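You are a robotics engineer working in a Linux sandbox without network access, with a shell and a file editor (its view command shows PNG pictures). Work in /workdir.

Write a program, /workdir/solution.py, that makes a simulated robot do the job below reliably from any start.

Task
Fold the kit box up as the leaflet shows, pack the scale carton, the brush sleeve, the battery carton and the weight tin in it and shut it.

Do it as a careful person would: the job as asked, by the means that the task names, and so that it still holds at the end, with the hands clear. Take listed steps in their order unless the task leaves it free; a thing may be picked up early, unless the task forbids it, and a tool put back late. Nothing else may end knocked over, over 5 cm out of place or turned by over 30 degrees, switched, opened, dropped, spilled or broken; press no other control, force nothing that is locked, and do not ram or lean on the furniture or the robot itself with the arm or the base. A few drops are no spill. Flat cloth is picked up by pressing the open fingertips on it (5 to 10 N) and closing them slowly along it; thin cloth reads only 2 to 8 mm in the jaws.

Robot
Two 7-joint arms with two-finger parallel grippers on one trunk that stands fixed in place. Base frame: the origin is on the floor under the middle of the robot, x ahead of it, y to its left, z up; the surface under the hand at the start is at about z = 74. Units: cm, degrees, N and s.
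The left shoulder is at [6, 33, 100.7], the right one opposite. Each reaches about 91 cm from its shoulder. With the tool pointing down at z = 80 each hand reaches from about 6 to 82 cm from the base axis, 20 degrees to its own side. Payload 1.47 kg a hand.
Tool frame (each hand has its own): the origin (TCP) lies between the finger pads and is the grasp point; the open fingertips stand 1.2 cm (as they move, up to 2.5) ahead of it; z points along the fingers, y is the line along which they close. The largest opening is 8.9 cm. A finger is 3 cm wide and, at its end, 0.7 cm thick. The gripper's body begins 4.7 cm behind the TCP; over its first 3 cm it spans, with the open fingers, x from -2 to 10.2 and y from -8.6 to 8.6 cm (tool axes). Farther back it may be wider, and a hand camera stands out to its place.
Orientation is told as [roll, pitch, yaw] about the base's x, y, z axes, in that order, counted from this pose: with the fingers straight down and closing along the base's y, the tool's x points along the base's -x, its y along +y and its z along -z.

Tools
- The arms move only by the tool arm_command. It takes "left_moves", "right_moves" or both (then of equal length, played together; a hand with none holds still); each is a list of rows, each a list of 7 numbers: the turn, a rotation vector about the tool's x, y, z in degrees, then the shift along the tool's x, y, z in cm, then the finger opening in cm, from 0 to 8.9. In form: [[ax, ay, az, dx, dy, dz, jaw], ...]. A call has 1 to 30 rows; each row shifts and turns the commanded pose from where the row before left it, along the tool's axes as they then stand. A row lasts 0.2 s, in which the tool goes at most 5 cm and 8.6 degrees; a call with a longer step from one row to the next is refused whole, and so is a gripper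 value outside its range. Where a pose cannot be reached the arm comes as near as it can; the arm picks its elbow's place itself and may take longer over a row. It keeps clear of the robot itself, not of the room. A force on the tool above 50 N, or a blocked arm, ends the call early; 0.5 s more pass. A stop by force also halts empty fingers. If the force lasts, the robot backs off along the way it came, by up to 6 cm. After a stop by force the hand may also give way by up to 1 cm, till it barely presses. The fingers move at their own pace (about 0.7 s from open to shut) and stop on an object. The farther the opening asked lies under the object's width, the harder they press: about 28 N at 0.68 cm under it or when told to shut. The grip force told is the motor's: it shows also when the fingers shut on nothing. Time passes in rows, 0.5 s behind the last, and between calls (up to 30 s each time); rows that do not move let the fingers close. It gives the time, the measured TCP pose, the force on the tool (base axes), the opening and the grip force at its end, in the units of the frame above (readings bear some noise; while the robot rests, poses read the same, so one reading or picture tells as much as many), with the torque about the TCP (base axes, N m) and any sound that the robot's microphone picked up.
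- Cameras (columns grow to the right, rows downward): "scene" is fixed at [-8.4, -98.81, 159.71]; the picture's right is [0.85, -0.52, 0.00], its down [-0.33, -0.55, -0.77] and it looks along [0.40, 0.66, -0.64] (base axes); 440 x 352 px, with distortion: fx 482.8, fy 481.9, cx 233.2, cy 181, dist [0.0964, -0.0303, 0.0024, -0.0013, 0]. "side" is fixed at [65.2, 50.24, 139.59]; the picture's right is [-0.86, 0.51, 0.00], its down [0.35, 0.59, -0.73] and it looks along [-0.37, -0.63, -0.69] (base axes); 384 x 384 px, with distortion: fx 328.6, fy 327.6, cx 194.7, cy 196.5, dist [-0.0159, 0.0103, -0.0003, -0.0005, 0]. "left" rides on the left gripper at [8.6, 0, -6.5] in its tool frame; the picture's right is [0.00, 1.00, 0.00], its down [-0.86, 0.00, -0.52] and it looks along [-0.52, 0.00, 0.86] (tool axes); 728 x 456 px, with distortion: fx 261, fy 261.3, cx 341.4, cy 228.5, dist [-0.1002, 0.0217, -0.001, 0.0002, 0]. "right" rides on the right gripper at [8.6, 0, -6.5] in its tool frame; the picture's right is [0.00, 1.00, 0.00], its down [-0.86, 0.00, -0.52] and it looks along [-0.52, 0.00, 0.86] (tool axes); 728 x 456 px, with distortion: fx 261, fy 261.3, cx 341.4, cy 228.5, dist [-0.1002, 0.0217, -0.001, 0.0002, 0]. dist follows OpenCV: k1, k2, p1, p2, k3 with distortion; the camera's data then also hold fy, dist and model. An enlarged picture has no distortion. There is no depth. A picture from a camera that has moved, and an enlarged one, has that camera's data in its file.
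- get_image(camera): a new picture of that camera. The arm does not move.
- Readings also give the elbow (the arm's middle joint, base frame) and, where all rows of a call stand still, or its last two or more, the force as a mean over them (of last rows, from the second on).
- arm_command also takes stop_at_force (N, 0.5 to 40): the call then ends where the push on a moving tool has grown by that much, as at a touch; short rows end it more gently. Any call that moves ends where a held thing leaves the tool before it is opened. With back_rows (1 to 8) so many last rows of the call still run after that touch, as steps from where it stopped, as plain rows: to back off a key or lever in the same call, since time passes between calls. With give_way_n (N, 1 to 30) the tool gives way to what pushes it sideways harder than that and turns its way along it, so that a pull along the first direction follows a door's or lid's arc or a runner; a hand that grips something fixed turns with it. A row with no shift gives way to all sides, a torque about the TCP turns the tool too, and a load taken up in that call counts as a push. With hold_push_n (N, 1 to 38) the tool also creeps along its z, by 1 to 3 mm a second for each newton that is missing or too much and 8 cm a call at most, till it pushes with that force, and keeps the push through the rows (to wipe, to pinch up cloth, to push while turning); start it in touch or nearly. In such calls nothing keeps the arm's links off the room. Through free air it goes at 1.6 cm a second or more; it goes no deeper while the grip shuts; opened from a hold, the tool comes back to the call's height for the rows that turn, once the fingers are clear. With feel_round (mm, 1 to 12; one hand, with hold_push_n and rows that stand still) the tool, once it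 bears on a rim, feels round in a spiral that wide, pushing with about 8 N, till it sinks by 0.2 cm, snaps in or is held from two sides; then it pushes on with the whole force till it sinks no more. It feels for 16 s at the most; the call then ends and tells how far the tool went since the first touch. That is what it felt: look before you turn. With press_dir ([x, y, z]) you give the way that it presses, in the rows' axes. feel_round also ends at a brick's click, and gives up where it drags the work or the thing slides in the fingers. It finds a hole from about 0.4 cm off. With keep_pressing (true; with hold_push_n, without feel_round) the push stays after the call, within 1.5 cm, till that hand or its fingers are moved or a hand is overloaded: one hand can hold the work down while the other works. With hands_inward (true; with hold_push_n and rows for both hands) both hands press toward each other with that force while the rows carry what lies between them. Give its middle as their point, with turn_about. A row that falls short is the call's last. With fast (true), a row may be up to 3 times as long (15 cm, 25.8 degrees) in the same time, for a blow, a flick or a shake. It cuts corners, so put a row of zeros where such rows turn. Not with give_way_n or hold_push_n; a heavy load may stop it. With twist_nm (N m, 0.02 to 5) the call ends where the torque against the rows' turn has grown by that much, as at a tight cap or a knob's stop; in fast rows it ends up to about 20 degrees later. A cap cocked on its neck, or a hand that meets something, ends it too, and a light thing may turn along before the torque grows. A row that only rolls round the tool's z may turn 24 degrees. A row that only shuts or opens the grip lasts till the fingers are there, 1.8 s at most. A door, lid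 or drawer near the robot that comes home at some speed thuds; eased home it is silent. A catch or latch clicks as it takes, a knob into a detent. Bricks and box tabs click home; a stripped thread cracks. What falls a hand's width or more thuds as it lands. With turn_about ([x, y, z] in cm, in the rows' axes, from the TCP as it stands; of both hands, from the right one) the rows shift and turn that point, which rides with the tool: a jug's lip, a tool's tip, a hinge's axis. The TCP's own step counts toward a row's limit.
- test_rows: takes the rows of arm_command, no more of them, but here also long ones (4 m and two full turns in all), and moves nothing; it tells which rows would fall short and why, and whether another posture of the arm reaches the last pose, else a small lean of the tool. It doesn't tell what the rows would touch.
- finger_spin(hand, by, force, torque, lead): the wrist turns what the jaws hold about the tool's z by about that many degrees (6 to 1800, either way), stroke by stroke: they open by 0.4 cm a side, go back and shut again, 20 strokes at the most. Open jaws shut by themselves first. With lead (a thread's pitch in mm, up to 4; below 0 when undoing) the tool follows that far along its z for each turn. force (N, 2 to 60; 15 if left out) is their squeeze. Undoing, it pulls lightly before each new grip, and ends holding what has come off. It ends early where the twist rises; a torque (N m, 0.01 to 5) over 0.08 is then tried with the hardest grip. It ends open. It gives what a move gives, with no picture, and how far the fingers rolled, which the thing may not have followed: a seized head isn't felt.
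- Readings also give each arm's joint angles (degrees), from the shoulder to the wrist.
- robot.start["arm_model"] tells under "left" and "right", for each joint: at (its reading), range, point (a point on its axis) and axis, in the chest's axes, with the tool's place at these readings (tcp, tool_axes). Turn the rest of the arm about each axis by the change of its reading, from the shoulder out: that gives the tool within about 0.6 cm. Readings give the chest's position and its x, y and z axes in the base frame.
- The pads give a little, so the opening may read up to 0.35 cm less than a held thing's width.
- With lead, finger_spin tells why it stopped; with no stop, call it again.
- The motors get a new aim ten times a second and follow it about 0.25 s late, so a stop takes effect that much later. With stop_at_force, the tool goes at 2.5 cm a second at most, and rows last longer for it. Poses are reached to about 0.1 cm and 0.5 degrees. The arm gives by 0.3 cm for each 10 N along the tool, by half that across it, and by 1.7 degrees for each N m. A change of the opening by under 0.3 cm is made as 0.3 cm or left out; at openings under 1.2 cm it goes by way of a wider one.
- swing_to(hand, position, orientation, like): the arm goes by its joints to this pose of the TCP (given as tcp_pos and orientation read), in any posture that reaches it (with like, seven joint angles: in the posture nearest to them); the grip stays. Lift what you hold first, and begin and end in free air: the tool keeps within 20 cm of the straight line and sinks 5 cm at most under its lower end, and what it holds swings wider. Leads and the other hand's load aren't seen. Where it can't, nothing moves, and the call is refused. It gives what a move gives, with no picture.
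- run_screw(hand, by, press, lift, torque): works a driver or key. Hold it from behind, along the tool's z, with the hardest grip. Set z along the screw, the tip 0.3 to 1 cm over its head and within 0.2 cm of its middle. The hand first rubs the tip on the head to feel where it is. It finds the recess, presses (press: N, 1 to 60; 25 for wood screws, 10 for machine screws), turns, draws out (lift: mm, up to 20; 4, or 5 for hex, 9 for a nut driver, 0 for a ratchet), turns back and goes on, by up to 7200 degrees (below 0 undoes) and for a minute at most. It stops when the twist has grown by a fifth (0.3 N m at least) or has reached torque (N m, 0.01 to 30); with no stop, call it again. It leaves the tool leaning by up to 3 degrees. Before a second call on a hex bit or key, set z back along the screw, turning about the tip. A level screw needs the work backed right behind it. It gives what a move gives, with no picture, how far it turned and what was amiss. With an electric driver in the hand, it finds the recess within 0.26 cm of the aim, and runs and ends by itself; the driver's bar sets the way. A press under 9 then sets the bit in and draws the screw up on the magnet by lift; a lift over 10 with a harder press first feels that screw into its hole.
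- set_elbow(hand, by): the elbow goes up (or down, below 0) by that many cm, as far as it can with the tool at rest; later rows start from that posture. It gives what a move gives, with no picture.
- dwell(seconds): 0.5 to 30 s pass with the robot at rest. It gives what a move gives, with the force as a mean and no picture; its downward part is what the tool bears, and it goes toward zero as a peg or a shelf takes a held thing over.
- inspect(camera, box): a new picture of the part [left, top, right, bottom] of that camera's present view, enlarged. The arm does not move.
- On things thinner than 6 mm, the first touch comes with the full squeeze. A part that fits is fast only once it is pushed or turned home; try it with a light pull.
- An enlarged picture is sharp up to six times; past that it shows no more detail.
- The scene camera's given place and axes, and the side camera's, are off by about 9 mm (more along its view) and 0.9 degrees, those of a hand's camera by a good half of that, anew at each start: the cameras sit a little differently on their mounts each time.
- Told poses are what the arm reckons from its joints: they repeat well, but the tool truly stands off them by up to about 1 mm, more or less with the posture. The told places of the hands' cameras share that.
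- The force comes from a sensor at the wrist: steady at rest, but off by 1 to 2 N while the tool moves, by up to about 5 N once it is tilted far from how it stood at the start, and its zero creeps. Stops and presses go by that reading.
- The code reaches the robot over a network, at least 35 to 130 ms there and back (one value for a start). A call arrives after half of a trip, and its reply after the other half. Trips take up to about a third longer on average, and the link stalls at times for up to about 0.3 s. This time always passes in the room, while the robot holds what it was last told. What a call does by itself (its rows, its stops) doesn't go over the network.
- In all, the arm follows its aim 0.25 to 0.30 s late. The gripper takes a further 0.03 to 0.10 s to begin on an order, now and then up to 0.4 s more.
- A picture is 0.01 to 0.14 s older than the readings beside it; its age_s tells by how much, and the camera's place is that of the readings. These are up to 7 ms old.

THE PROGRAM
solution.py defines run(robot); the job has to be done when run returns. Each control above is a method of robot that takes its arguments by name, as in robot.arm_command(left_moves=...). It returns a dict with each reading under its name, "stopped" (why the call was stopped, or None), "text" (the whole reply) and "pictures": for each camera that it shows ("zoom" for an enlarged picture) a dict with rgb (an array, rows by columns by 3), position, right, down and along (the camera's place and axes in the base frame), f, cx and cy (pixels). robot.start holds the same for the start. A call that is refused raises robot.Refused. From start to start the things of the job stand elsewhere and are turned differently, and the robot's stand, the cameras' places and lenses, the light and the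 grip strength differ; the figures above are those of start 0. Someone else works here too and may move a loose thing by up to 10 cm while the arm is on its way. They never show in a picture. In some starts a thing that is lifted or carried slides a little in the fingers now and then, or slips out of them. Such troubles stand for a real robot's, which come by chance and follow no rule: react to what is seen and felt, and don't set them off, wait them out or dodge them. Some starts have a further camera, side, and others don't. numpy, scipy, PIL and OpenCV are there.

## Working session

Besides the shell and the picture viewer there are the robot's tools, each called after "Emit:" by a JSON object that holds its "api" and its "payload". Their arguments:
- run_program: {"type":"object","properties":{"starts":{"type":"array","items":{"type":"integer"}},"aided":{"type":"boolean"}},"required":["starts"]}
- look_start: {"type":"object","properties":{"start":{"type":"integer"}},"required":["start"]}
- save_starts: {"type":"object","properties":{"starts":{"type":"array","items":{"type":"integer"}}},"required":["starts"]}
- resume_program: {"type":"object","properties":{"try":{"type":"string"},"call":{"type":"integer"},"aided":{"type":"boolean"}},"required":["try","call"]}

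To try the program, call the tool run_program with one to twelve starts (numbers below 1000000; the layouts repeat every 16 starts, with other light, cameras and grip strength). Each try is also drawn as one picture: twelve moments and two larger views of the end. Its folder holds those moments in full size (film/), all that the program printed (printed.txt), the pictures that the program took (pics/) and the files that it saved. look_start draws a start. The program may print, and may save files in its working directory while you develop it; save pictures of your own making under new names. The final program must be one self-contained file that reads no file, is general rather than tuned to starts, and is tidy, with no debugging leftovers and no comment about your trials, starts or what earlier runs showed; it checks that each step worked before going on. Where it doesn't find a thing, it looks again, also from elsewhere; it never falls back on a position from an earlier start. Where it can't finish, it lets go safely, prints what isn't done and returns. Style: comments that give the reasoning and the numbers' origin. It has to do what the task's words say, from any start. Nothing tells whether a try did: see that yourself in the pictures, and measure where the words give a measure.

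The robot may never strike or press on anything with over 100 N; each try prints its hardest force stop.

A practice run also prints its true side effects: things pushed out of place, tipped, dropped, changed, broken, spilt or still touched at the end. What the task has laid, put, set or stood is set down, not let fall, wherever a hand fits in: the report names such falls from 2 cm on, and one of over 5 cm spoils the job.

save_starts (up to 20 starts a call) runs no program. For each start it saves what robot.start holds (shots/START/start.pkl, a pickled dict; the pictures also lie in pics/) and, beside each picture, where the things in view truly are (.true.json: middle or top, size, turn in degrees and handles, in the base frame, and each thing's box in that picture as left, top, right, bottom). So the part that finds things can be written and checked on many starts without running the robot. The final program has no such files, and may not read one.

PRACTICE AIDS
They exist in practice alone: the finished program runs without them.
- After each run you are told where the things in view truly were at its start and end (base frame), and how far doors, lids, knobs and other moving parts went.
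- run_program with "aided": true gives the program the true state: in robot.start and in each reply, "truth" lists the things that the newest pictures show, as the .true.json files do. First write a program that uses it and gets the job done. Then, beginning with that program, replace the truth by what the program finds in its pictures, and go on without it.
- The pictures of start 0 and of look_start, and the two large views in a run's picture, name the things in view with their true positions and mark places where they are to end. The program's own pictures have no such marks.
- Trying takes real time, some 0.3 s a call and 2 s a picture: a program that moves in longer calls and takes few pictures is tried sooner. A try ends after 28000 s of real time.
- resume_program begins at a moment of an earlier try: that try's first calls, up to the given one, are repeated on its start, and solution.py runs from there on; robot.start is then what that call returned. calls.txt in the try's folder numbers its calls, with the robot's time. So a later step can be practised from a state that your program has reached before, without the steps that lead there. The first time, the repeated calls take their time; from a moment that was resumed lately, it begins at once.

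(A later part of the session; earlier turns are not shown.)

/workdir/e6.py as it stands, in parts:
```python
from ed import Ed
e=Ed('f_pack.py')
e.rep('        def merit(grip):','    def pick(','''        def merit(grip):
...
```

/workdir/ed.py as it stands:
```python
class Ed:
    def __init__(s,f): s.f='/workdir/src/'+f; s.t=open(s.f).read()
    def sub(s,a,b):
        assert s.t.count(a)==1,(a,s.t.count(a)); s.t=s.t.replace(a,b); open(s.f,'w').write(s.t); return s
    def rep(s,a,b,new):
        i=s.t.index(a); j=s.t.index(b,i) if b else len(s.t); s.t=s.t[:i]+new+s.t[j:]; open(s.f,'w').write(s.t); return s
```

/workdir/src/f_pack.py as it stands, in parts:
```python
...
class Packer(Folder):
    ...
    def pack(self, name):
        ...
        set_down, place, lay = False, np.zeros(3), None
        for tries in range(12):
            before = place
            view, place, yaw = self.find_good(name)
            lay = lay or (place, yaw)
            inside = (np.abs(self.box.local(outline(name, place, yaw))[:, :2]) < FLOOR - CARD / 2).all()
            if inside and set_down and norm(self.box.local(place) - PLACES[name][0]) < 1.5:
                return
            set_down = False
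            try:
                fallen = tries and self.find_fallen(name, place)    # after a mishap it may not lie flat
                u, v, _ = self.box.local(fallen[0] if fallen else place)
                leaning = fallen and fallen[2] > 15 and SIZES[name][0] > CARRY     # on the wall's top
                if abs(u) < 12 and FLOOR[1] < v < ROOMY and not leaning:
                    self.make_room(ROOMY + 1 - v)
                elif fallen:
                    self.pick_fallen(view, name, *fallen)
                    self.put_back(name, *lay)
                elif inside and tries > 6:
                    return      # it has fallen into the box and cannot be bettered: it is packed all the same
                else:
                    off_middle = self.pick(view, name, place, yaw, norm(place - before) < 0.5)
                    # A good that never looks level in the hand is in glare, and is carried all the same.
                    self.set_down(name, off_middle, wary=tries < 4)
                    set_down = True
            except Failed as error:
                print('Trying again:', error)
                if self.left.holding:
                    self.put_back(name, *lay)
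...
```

```bash
cd /workdir; cat src/*.py > solution.py; L=runs/105_start359/log.txt; grep -n "PRINT\|FALLEN\|DROP\|PACKED\|make_room.*box=\|make_room.*STOP\|release.*\(weight\|battery\)" $L | sed 's/ J\[[^]]*\]//' | cut -c1-220; awk 'length>110' solution.py
```

```text
8:  PRINT the scale carton slips out of the fingers
25:  FALLEN scale carton 47.8,3.8,78.6 271.5,40.5,-0.4 true [47.8, 3.8, 78.6] -89.0 35
151:  PRINT Trying again: laid in the gap
168:  FALLEN battery carton 47.7,2.8,75.1 248.2,84.1,1.5 true [47.5, 2.7, 74.8] 180.0 0
173:137 t1224 make_room:1673  L(-0.1 5.9 7.0) F(-0 1 -0) w0.0 wt=90 box=45.3,-11,-2 scale=41.5,-11,75.3,87,0 brush=47.3,-11.2,75.1,-91,0
200:  FALLEN battery carton 47.5,2.9,74.9 180.1,1.0,-3.3 true [47.5, 2.7, 74.8] 180.0 0
221:176 t1286 release:1626  L(5.8 -3.2 3.6) F(0 0 -0) w3.0 battery=51,-14.6,75.1,177,0
228:  PACKED battery carton
259:  PRINT Trying again: laid in the gap
277:  FALLEN weight tin 47.6,-1.2,76.5 267.8,62.8,-0.4 true [47.6, -1.3, 76.3] 92.0 57
282:224 t1368 make_room:1673  L(-0.1 5.5 7.1) F(-0 1 -0) w0.0 box=45.1,-15.1,-2 scale=41.3,-15,75.3,87,0 brush=47.2,-15.3,75.1,-91,0 battery=50.9,-18.5,75.1,178,0 weight=47.7,-1.7,74.9,87,0
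309:  FALLEN weight tin 47.7,-1.7,75.4 233.3,29.0,1.1 true [47.7, -1.7, 74.9] 87.0 0
330:263 t1435 release:1626  L(5.8 1.9 3.5) F(0 0 -0) w4.81 battery=50.9,-18.9,75.1,178,0 weight=50.9,-13.8,75.2,-6,0
337:  PACKED weight tin
384:  PRINT done
```

```bash
cd /workdir; python - <<'E'
from ed import Ed
Ed('f_pack.py').sub('''                elif inside and tries > 6:
                    return      # it has fallen into the box and cannot be bettered: it is packed all the same
''','').sub('''            set_down = False
            try:
''','''            if inside and tries > 7:
                return      # it has fallen into the box and cannot be bettered: it is packed all the same
            set_down = False
            try:
''')
E
cat src/*.py > solution.py; python -c "import solution"; awk 'length>110' solution.py; grep -n -i "truth\|open(\|debug\|start [0-9]\|run [0-9]" solution.py; cp solution.py final_106.py; rm -rf src_106; cp -r src src_106; diff final_102.py solution.py | wc -l
```

```text
48
```

Emit:
{"api": "run_program", "payload": {"starts": [409,410,411,412,413]}}

```text
start 409: the program ran to its end; ended at 1249 s after 641 calls; force stops 0; side effects: none; picture: runs/106_start409/film.png
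truly, at the start (base frame, cm): kit box middle [49.1, -16.9, 74.1], turned 148.0 degrees; scale carton middle [59.3, 17.5, 75.9], turned -81.0 degrees; kit box inside top [49.0, -17.0, 74.3], turned 148.0 degrees; brush sleeve middle [51.4, 16.2, 75.7], turned -81.0 degrees; battery carton middle [45.3, 16.2, 75.7], turned -81.0 degrees; weight tin middle [39.2, 13.2, 75.8], turned -81.0 degrees; goods board middle [49.4, 15.9, 74.4], turned -81.0 degrees; kit box right side middle [38.7, -10.4, 74.1], turned to 0.0 degrees (shut 90.0, open 0.0); kit box right back ear middle [33.3, -19.1, 74.1], turned to 0.0 degrees (shut 90.0, open 0.0); kit box right front ear middle [44.1, -1.7, 74.1], turned to -0.0 degrees (shut 90.0, open 0.0); kit box back wall middle [43.7, -25.6, 74.1], turned to -0.0 degrees (shut 90.0, open 0.0); kit box right lid wing middle [28.8, -28.4, 74.1], turned to 0.0 degrees (shut 90.0, open 0.0); kit box front wall middle [54.6, -8.1, 74.1], turned to -0.0 degrees (shut 90.0, open 0.0); kit box lid middle [38.6, -34.0, 74.1], turned to -0.0 degrees (shut 90.0, open 0.0); kit box inner wall middle [57.7, -3.0, 74.1], turned to -0.0 degrees (shut 90.0, open 0.0); kit box wall top middle [56.1, -5.5, 74.1], turned to -0.0 degrees (shut 90.0, open 0.0)
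truly, at the end (base frame, cm): kit box middle [49.1, -5.6, 74.1], turned 178.0 degrees; scale carton middle [45.4, -6.0, 75.3], turned -92.0 degrees; kit box inside top [49.1, -5.7, 74.3], turned 178.0 degrees; brush sleeve middle [51.1, -5.9, 75.1], turned -92.0 degrees; battery carton middle [55.0, -9.0, 75.1], turned 179.0 degrees; weight tin middle [55.1, -3.9, 75.2], turned -172.0 degrees; kit box right back ear middle [42.2, -12.7, 76.8], turned to 89.5 degrees (shut 90.0, open 0.0); kit box back wall middle [48.9, -13.3, 76.8], turned to 87.6 degrees (shut 90.0, open 0.0); goods board middle [49.4, 15.9, 74.4], turned -81.0 degrees; kit box lid middle [49.1, -6.3, 79.5], turned to 92.3 degrees (shut 90.0, open 0.0); kit box right lid wing middle [40.0, -5.7, 77.4], turned to 90.8 degrees (shut 90.0, open 0.0); kit box right side middle [39.5, -5.3, 76.8], turned to 89.5 degrees (shut 90.0, open 0.0); kit box left back ear middle [55.6, -13.1, 76.8], turned to 89.5 degrees (shut 90.0, open 0.0); kit box wall top middle [49.4, 1.8, 79.4], turned to 90.9 degrees (shut 90.0, open 0.0); kit box right front ear middle [42.6, 2.0, 76.8], turned to 89.6 degrees (shut 90.0, open 0.0); kit box front wall middle [49.4, 2.1, 76.8], turned to 89.5 degrees (shut 90.0, open 0.0)
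truly, parts that move: kit box right side turns from 90 (shut) to 0 (open) degrees: 0 at the start, 0 to 145.5 on the way, 89.5 at the end; kit box right back ear turns from 90 (shut) to 0 (open) degrees: 0 at the start, -25.8 to 144.1 on the way, 89.5 at the end; kit box right front ear turns from 90 (shut) to 0 (open) degrees: -0 at the start, -25.9 to 137.4 on the way, 89.6 at the end; kit box back wall turns from 90 (shut) to 0 (open) degrees: -0 at the start, -0.2 to 90.1 on the way, 87.6 at the end; kit box right lid wing turns from 90 (shut) to 0 (open) degrees: 0 at the start, 0 to 152.1 on the way, 90.8 at the end; kit box front wall turns from 90 (shut) to 0 (open) degrees: -0 at the start, -0 to 90.6 on the way, 89.5 at the end; kit box lid turns from 90 (shut) to 0 (open) degrees: -0 at the start, -0.4 to 92.3 on the way, 92.3 at the end; kit box inner wall turns from 90 (shut) to 0 (open) degrees: -0 at the start, -1.7 to 123.5 on the way, 88.3 at the end
The box is folded, packed and shut.

start 410: the program ran to its end; ended at 1256 s after 647 calls; force stops 1, the hardest at 50 N; side effects: none; picture: runs/106_start410/film.png
truly, at the start (base frame, cm): kit box middle [43.1, -18.7, 74.1], turned 154.0 degrees; scale carton middle [54.4, 14.3, 75.9], turned -106.0 degrees; kit box inside top [43.1, -18.8, 74.3], turned 154.0 degrees; brush sleeve middle [46.7, 16.5, 75.7], turned -106.0 degrees; battery carton middle [41.2, 19.1, 75.7], turned -106.0 degrees; weight tin middle [34.4, 18.9, 75.8], turned -106.0 degrees; goods board middle [44.7, 17.0, 74.4], turned -106.0 degrees; kit box front wall middle [47.7, -9.4, 74.1], turned to -0.0 degrees (shut 90.0, open 0.0); kit box wall top middle [49.1, -6.7, 74.1], turned to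 -0.0 degrees (shut 90.0, open 0.0); kit box inner wall middle [50.4, -4.1, 74.1], turned to -0.0 degrees (shut 90.0, open 0.0); kit box right side middle [32.1, -13.2, 74.1], turned to 0.0 degrees (shut 90.0, open 0.0); kit box right front ear middle [36.7, -4.0, 74.1], turned to -0.0 degrees (shut 90.0, open 0.0); kit box left side middle [54.2, -24.1, 74.1], turned to 0.0 degrees (shut 90.0, open 0.0); kit box left front ear middle [58.7, -15.0, 74.1], turned to -0.0 degrees (shut 90.0, open 0.0); kit box back wall middle [38.5, -27.9, 74.1], turned to -0.0 degrees (shut 90.0, open 0.0); kit box right back ear middle [27.6, -22.4, 74.1], turned to 0.0 degrees (shut 90.0, open 0.0)
truly, at the end (base frame, cm): kit box middle [42.3, -4.8, 74.1], turned 179.0 degrees; scale carton middle [38.4, -4.8, 75.3], turned -91.0 degrees; kit box inside top [42.3, -5.0, 74.3], turned 179.0 degrees; brush sleeve middle [44.1, -5.1, 75.1], turned -90.0 degrees; battery carton middle [48.1, -8.1, 75.1], turned 179.0 degrees; weight tin middle [48.1, -3.1, 75.2], turned 163.0 degrees; kit box back wall middle [42.1, -12.6, 76.8], turned to 87.6 degrees (shut 90.0, open 0.0); kit box right back ear middle [35.4, -12.0, 76.8], turned to 89.5 degrees (shut 90.0, open 0.0); goods board middle [44.7, 17.0, 74.4], turned -106.0 degrees; kit box left back ear middle [48.9, -12.3, 76.8], turned to 89.5 degrees (shut 90.0, open 0.0); kit box lid middle [42.3, -5.5, 79.5], turned to 91.9 degrees (shut 90.0, open 0.0); kit box right lid wing middle [33.2, -5.0, 77.5], turned to 91.2 degrees (shut 90.0, open 0.0); kit box wall top middle [42.5, 2.6, 79.4], turned to 91.2 degrees (shut 90.0, open 0.0); kit box right side middle [32.6, -4.6, 76.8], turned to 89.5 degrees (shut 90.0, open 0.0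); kit box right front ear middle [35.7, 2.7, 76.8], turned to 89.6 degrees (shut 90.0, open 0.0); kit box front wall middle [42.5, 2.9, 76.8], turned to 89.5 degrees (shut 90.0, open 0.0)
truly, parts that move: kit box front wall turns from 90 (shut) to 0 (open) degrees: -0 at the start, -0 to 90.6 on the way, 89.5 at the end; kit box wall top turns from 90 (shut) to 0 (open) degrees: -0 at the start, -0 to 92.9 on the way, 91.2 at the end; kit box inner wall turns from 90 (shut) to 0 (open) degrees: -0 at the start, -2.4 to 121.4 on the way, 88 at the end; kit box right side turns from 90 (shut) to 0 (open) degrees: 0 at the start, 0 to 144.8 on the way, 89.5 at the end; kit box right front ear turns from 90 (shut) to 0 (open) degrees: -0 at the start, -23.9 to 140.9 on the way, 89.6 at the end; kit box left side turns from 90 (shut) to 0 (open) degrees: 0 at the start, 0 to 141.6 on the way, 89.5 at the end; kit box left front ear turns from 90 (shut) to 0 (open) degrees: -0 at the start, -14.6 to 138.1 on the way, 89.6 at the end; kit box back wall turns from 90 (shut) to 0 (open) degrees: -0 at the start, -0.5 to 89.4 on the way, 87.6 at the end
The box is folded, packed and shut.

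start 411: the program ran to its end; ended at 1262 s after 650 calls; force stops 0; side effects: none; picture: runs/106_start411/film.png
truly, at the start (base frame, cm): kit box middle [39.6, -18.1, 74.1], turned -161.0 degrees; scale carton middle [56.2, 13.8, 75.9], turned -88.0 degrees; kit box inside top [39.6, -18.2, 74.3], turned -161.0 degrees; brush sleeve middle [48.2, 13.5, 75.7], turned -88.0 degrees; battery carton middle [42.2, 14.2, 75.7], turned -88.0 degrees; weight tin middle [35.8, 11.9, 75.8], turned -88.0 degrees; goods board middle [46.2, 13.4, 74.4], turned -88.0 degrees; kit box left side middle [51.2, -14.0, 74.1], turned to 0.0 degrees (shut 90.0, open 0.0); kit box front wall middle [36.1, -8.3, 74.1], turned to -0.0 degrees (shut 90.0, open 0.0); kit box left front ear middle [47.8, -4.3, 74.1], turned to -0.0 degrees (shut 90.0, open 0.0); kit box wall top middle [35.2, -5.5, 74.1], turned to -0.0 degrees (shut 90.0, open 0.0); kit box back wall middle [43.0, -27.8, 74.1], turned to -0.0 degrees (shut 90.0, open 0.0); kit box left back ear middle [54.6, -23.7, 74.1], turned to 0.0 degrees (shut 90.0, open 0.0); kit box inner wall middle [34.2, -2.8, 74.1], turned to -0.0 degrees (shut 90.0, open 0.0); kit box right side middle [28.0, -22.2, 74.1], turned to -0.0 degrees (shut 90.0, open 0.0); kit box right front ear middle [24.6, -12.5, 74.1], turned to -0.0 degrees (shut 90.0, open 0.0)
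truly, at the end (base frame, cm): kit box middle [43.7, -7.0, 74.1], turned -179.0 degrees; scale carton middle [40.0, -7.4, 75.3], turned -88.0 degrees; kit box inside top [43.7, -7.2, 74.3], turned -179.0 degrees; brush sleeve middle [45.6, -7.1, 75.1], turned -88.0 degrees; battery carton middle [49.5, -10.3, 75.1], turned -179.0 degrees; weight tin middle [49.6, -5.3, 75.2], turned -176.0 degrees; kit box right back ear middle [37.1, -14.5, 76.8], turned to 89.5 degrees (shut 90.0, open 0.0); kit box back wall middle [43.8, -14.8, 76.8], turned to 87.6 degrees (shut 90.0, open 0.0); kit box lid middle [43.7, -7.7, 79.4], turned to 92.7 degrees (shut 90.0, open 0.0); kit box left back ear middle [50.6, -14.2, 76.8], turned to 89.5 degrees (shut 90.0, open 0.0); kit box right lid wing middle [34.5, -7.7, 77.4], turned to 90.7 degrees (shut 90.0, open 0.0); goods board middle [46.2, 13.4, 74.4], turned -88.0 degrees; kit box right side middle [34.0, -7.3, 76.8], turned to 89.4 degrees (shut 90.0, open 0.0); kit box left lid wing middle [52.9, -7.2, 77.4], turned to 88.8 degrees (shut 90.0, open 0.0); kit box wall top middle [43.5, 0.3, 79.4], turned to 90.6 degrees (shut 90.0, open 0.0); kit box left side middle [53.3, -6.8, 76.8], turned to 89.4 degrees (shut 90.0, open 0.0)
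truly, parts that move: kit box left side turns from 90 (shut) to 0 (open) degrees: 0 at the start, 0 to 139.8 on the way, 89.4 at the end; kit box front wall turns from 90 (shut) to 0 (open) degrees: -0 at the start, -0 to 90.5 on the way, 89.5 at the end; kit box left front ear turns from 90 (shut) to 0 (open) degrees: -0 at the start, -10.8 to 140.3 on the way, 89.6 at the end; kit box wall top turns from 90 (shut) to 0 (open) degrees: -0 at the start, -0 to 92.3 on the way, 90.6 at the end; kit box back wall turns from 90 (shut) to 0 (open) degrees: -0 at the start, -0.3 to 89.7 on the way, 87.6 at the end; kit box left back ear turns from 90 (shut) to 0 (open) degrees: 0 at the start, -10.7 to 145.7 on the way, 89.5 at the end; kit box inner wall turns from 90 (shut) to 0 (open) degrees: -0 at the start, -2.3 to 124.1 on the way, 88.7 at the end; kit box right side turns from 90 (shut) to 0 (open) degrees: -0 at the start, -0 to 145.2 on the way, 89.4 at the end
The box is folded, packed and shut.

start 412: the program ran to its end; ended at 1266 s after 647 calls; force stops 0; side effects: none; picture: runs/106_start412/film.png
truly, at the start (base frame, cm): kit box middle [46.6, -11.2, 74.1], turned -169.0 degrees; scale carton middle [57.7, 24.3, 75.9], turned -90.0 degrees; kit box inside top [46.6, -11.3, 74.3], turned -169.0 degrees; brush sleeve middle [49.7, 24.3, 75.7], turned -90.0 degrees; battery carton middle [43.7, 25.2, 75.7], turned -90.0 degrees; weight tin middle [37.3, 23.2, 75.8], turned -90.0 degrees; goods board middle [47.7, 24.3, 74.4], turned -90.0 degrees; leaflet middle [74.2, -8.7, 87.3], turned -85.0 degrees; kit box left side middle [58.7, -8.8, 74.1], turned to 0.0 degrees (shut 90.0, open 0.0); kit box left front ear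 middle [56.7, 1.2, 74.1], turned to -0.0 degrees (shut 90.0, open 0.0); kit box front wall middle [44.6, -1.0, 74.1], turned to -0.0 degrees (shut 90.0, open 0.0); kit box left back ear middle [60.6, -18.9, 74.1], turned to 0.0 degrees (shut 90.0, open 0.0); kit box back wall middle [48.5, -21.3, 74.1], turned to -0.0 degrees (shut 90.0, open 0.0); kit box wall top middle [44.1, 1.9, 74.1], turned to -0.0 degrees (shut 90.0, open 0.0); kit box inner wall middle [43.5, 4.8, 74.1], turned to -0.0 degrees (shut 90.0, open 0.0); kit box right side middle [34.5, -13.5, 74.1], turned to 0.0 degrees (shut 90.0, open 0.0)
truly, at the end (base frame, cm): kit box middle [43.8, 4.1, 74.1], turned -179.0 degrees; scale carton middle [40.1, 3.8, 75.3], turned -88.0 degrees; kit box inside top [43.8, 4.0, 74.3], turned -179.0 degrees; brush sleeve middle [45.9, 4.0, 75.1], turned -89.0 degrees; battery carton middle [49.5, 1.0, 75.1], turned -179.0 degrees; weight tin middle [49.6, 6.1, 75.2], turned -172.0 degrees; kit box wall top middle [43.6, 11.5, 79.4], turned to 90.9 degrees (shut 90.0, open 0.0); goods board middle [47.7, 24.3, 74.4], turned -90.0 degrees; kit box right front ear middle [36.9, 11.3, 76.8], turned to 89.6 degrees (shut 90.0, open 0.0); kit box front wall middle [43.6, 11.8, 76.8], turned to 89.5 degrees (shut 90.0, open 0.0); kit box inner wall middle [43.6, 11.1, 76.8], turned to 88.3 degrees (shut 90.0, open 0.0); kit box lid flap middle [43.6, 10.7, 76.9], turned to 87.4 degrees (shut 90.0, open 0.0); kit box left front ear middle [50.3, 11.7, 76.8], turned to 89.6 degrees (shut 90.0, open 0.0); kit box lid middle [43.8, 3.5, 79.3], turned to 92.6 degrees (shut 90.0, open 0.0); kit box right lid wing middle [34.6, 3.6, 77.2], turned to 90.6 degrees (shut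 90.0, open 0.0); kit box right side middle [34.1, 3.9, 76.8], turned to 89.5 degrees (shut 90.0, open 0.0)
truly, parts that move: kit box left side turns from 90 (shut) to 0 (open) degrees: 0 at the start, 0 to 141.1 on the way, 89.4 at the end; kit box left front ear turns from 90 (shut) to 0 (open) degrees: -0 at the start, -13.4 to 138.7 on the way, 89.6 at the end; kit box front wall turns from 90 (shut) to 0 (open) degrees: -0 at the start, -0 to 90.5 on the way, 89.5 at the end; kit box left back ear turns from 90 (shut) to 0 (open) degrees: 0 at the start, -13.4 to 143.4 on the way, 85.3 at the end; kit box back wall turns from 90 (shut) to 0 (open) degrees: -0 at the start, -0.2 to 89.1 on the way, 88.8 at the end; kit box wall top turns from 90 (shut) to 0 (open) degrees: -0 at the start, -0 to 92.6 on the way, 90.9 at the end; kit box inner wall turns from 90 (shut) to 0 (open) degrees: -0 at the start, -2.4 to 124.7 on the way, 88.3 at the end; kit box right side turns from 90 (shut) to 0 (open) degrees: 0 at the start, 0 to 144.3 on the way, 89.5 at the end
Trying again: the weight tin has moved
The box is folded, packed and shut.

start 413: the program ran to its end; ended at 1256 s after 623 calls; force stops 0; side effects: none; picture: runs/106_start413/film.png
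truly, at the start (base frame, cm): kit box middle [46.0, -13.6, 74.1], turned 177.0 degrees; scale carton middle [60.2, 19.8, 75.9], turned -85.0 degrees; kit box inside top [46.0, -13.8, 74.3], turned 177.0 degrees; brush sleeve middle [52.3, 19.0, 75.7], turned -85.0 degrees; battery carton middle [46.2, 19.4, 75.7], turned -85.0 degrees; weight tin middle [39.9, 16.8, 75.8], turned -85.0 degrees; kit box left back ear middle [57.7, -24.5, 74.1], turned to 0.0 degrees (shut 90.0, open 0.0); leaflet middle [76.6, -14.7, 87.3], turned -91.0 degrees; kit box left side middle [58.3, -14.3, 74.1], turned to 0.0 degrees (shut 90.0, open 0.0); goods board middle [50.3, 18.8, 74.4], turned -85.0 degrees; kit box left lid wing middle [56.1, -34.6, 74.1], turned to 0.0 degrees (shut 90.0, open 0.0); kit box back wall middle [45.4, -23.9, 74.1], turned to -0.0 degrees (shut 90.0, open 0.0); kit box lid middle [44.9, -33.7, 74.1], turned to 0.0 degrees (shut 90.0, open 0.0); kit box left front ear middle [58.9, -4.0, 74.1], turned to -0.0 degrees (shut 90.0, open 0.0); kit box inner wall middle [46.9, 2.6, 74.1], turned to 0.0 degrees (shut 90.0, open 0.0); kit box front wall middle [46.6, -3.3, 74.1], turned to -0.0 degrees (shut 90.0, open 0.0)
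truly, at the end (base frame, cm): kit box middle [46.3, -2.3, 74.1], turned 180.0 degrees; scale carton middle [42.7, -2.4, 75.3], turned -89.0 degrees; kit box inside top [46.3, -2.5, 74.3], turned 180.0 degrees; brush sleeve middle [48.3, -2.5, 75.1], turned -90.0 degrees; battery carton middle [52.0, -5.8, 75.1], turned 180.0 degrees; weight tin middle [52.1, -0.5, 75.2], turned -174.0 degrees; goods board middle [50.3, 18.8, 74.4], turned -85.0 degrees; kit box back wall middle [46.3, -10.1, 76.8], turned to 87.6 degrees (shut 90.0, open 0.0); kit box wall top middle [46.3, 5.0, 79.4], turned to 91.3 degrees (shut 90.0, open 0.0); kit box right front ear middle [39.6, 5.0, 76.8], turned to 89.6 degrees (shut 90.0, open 0.0); kit box left back ear middle [53.0, -9.7, 76.8], turned to 89.5 degrees (shut 90.0, open 0.0); kit box lid middle [46.3, -3.0, 79.4], turned to 92.9 degrees (shut 90.0, open 0.0); kit box front wall middle [46.3, 5.4, 76.8], turned to 89.5 degrees (shut 90.0, open 0.0); kit box inner wall middle [46.3, 4.7, 76.8], turned to 88.0 degrees (shut 90.0, open 0.0); kit box right lid wing middle [37.2, -2.7, 77.4], turned to 92.2 degrees (shut 90.0, open 0.0); kit box lid flap middle [46.3, 4.2, 77.1], turned to 86.8 degrees (shut 90.0, open 0.0)
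truly, parts that move: kit box left back ear turns from 90 (shut) to 0 (open) degrees: 0 at the start, -10.8 to 146 on the way, 89.5 at the end; kit box left side turns from 90 (shut) to 0 (open) degrees: 0 at the start, 0 to 139.9 on the way, 89.5 at the end; kit box left lid wing turns from 90 (shut) to 0 (open) degrees: 0 at the start, 0 to 149.7 on the way, 89.3 at the end; kit box back wall turns from 90 (shut) to 0 (open) degrees: -0 at the start, -0.4 to 89.6 on the way, 87.6 at the end; kit box lid turns from 90 (shut) to 0 (open) degrees: 0 at the start, -0.4 to 92.9 on the way, 92.9 at the end; kit box left front ear turns from 90 (shut) to 0 (open) degrees: -0 at the start, -10.8 to 139 on the way, 89.6 at the end; kit box inner wall turns from 90 (shut) to 0 (open) degrees: 0 at the start, -3 to 122.9 on the way, 88 at the end; kit box front wall turns from 90 (shut) to 0 (open) degrees: -0 at the start, -0 to 90.5 on the way, 89.5 at the end
The box is folded, packed and shut.
```

```bash
cd /workdir; cmp solution.py final_106.py && echo same; for r in 410 411; do echo $r; awk '{c=substr($4,1,1); if($4=="get_image")c="I"; if($4=="swing_to")c="S"; if($4=="dwell")c="D"; if($4=="arm_command")c="."; printf "%s", c; if(NR%100==0)printf "\n"}' runs/106_start$r/calls.txt; echo; done; grep -v "arm_command$\|get_image$\|dwell$\|swing_to$" runs/106_start410/calls.txt; ls runs/106_start410
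```

```text
same
410
.S.S..I..I..I..I....I..I..I..I..I....I........I....I........I....I.......I..I.............I.........
..I...........I.....D.....I..I...........I...........I.....D.....I..I....D....I..I....D....I.......I
.......I....D....I..I....D....I..I...........I...........I.SS.....D.D.....I.......D....SS...........
.........S..I.....D.....I.......I...........I...........I.....D.....I..I...........I...........I....
.D.....I..I...........I...........I.....D.....I.......I.......I......D........D....I.......I.S..I...
I.....I..I.......I..I.S..I...I.....I..I.......I..I.S..I...I.....I..I.......I..I.S..I...I.....I..I...
....I..I.......I...............D........I......
411
.S.S..I..I..I..I....I..I..I..I..I....I........I....I........I....I........I....I.......I..I.........
..I...........I.....D.....I..I...........I...........I.....D.....I..I....D....I..I....D....I.......I
........S..I....D....I..I....D....I..I...........I...........I.SS.....D.D.....I.......DD....SS......
............S..I.....D.....I.......I...........I...........I.....D.....I..I...........I...........I.
....D.....I..I...........I...........I.....D.....I.......I.......I......D........D....I.......I.S..I
...I.....I..I.......I..I.S..I...I.....I..I.......I..I.S..I...I.....I..I.......I..I.S..I...I.....I..I
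.......I..I.......I...............D........I......
calls.txt
film
film.png
pics
printed.txt
solution.py
```

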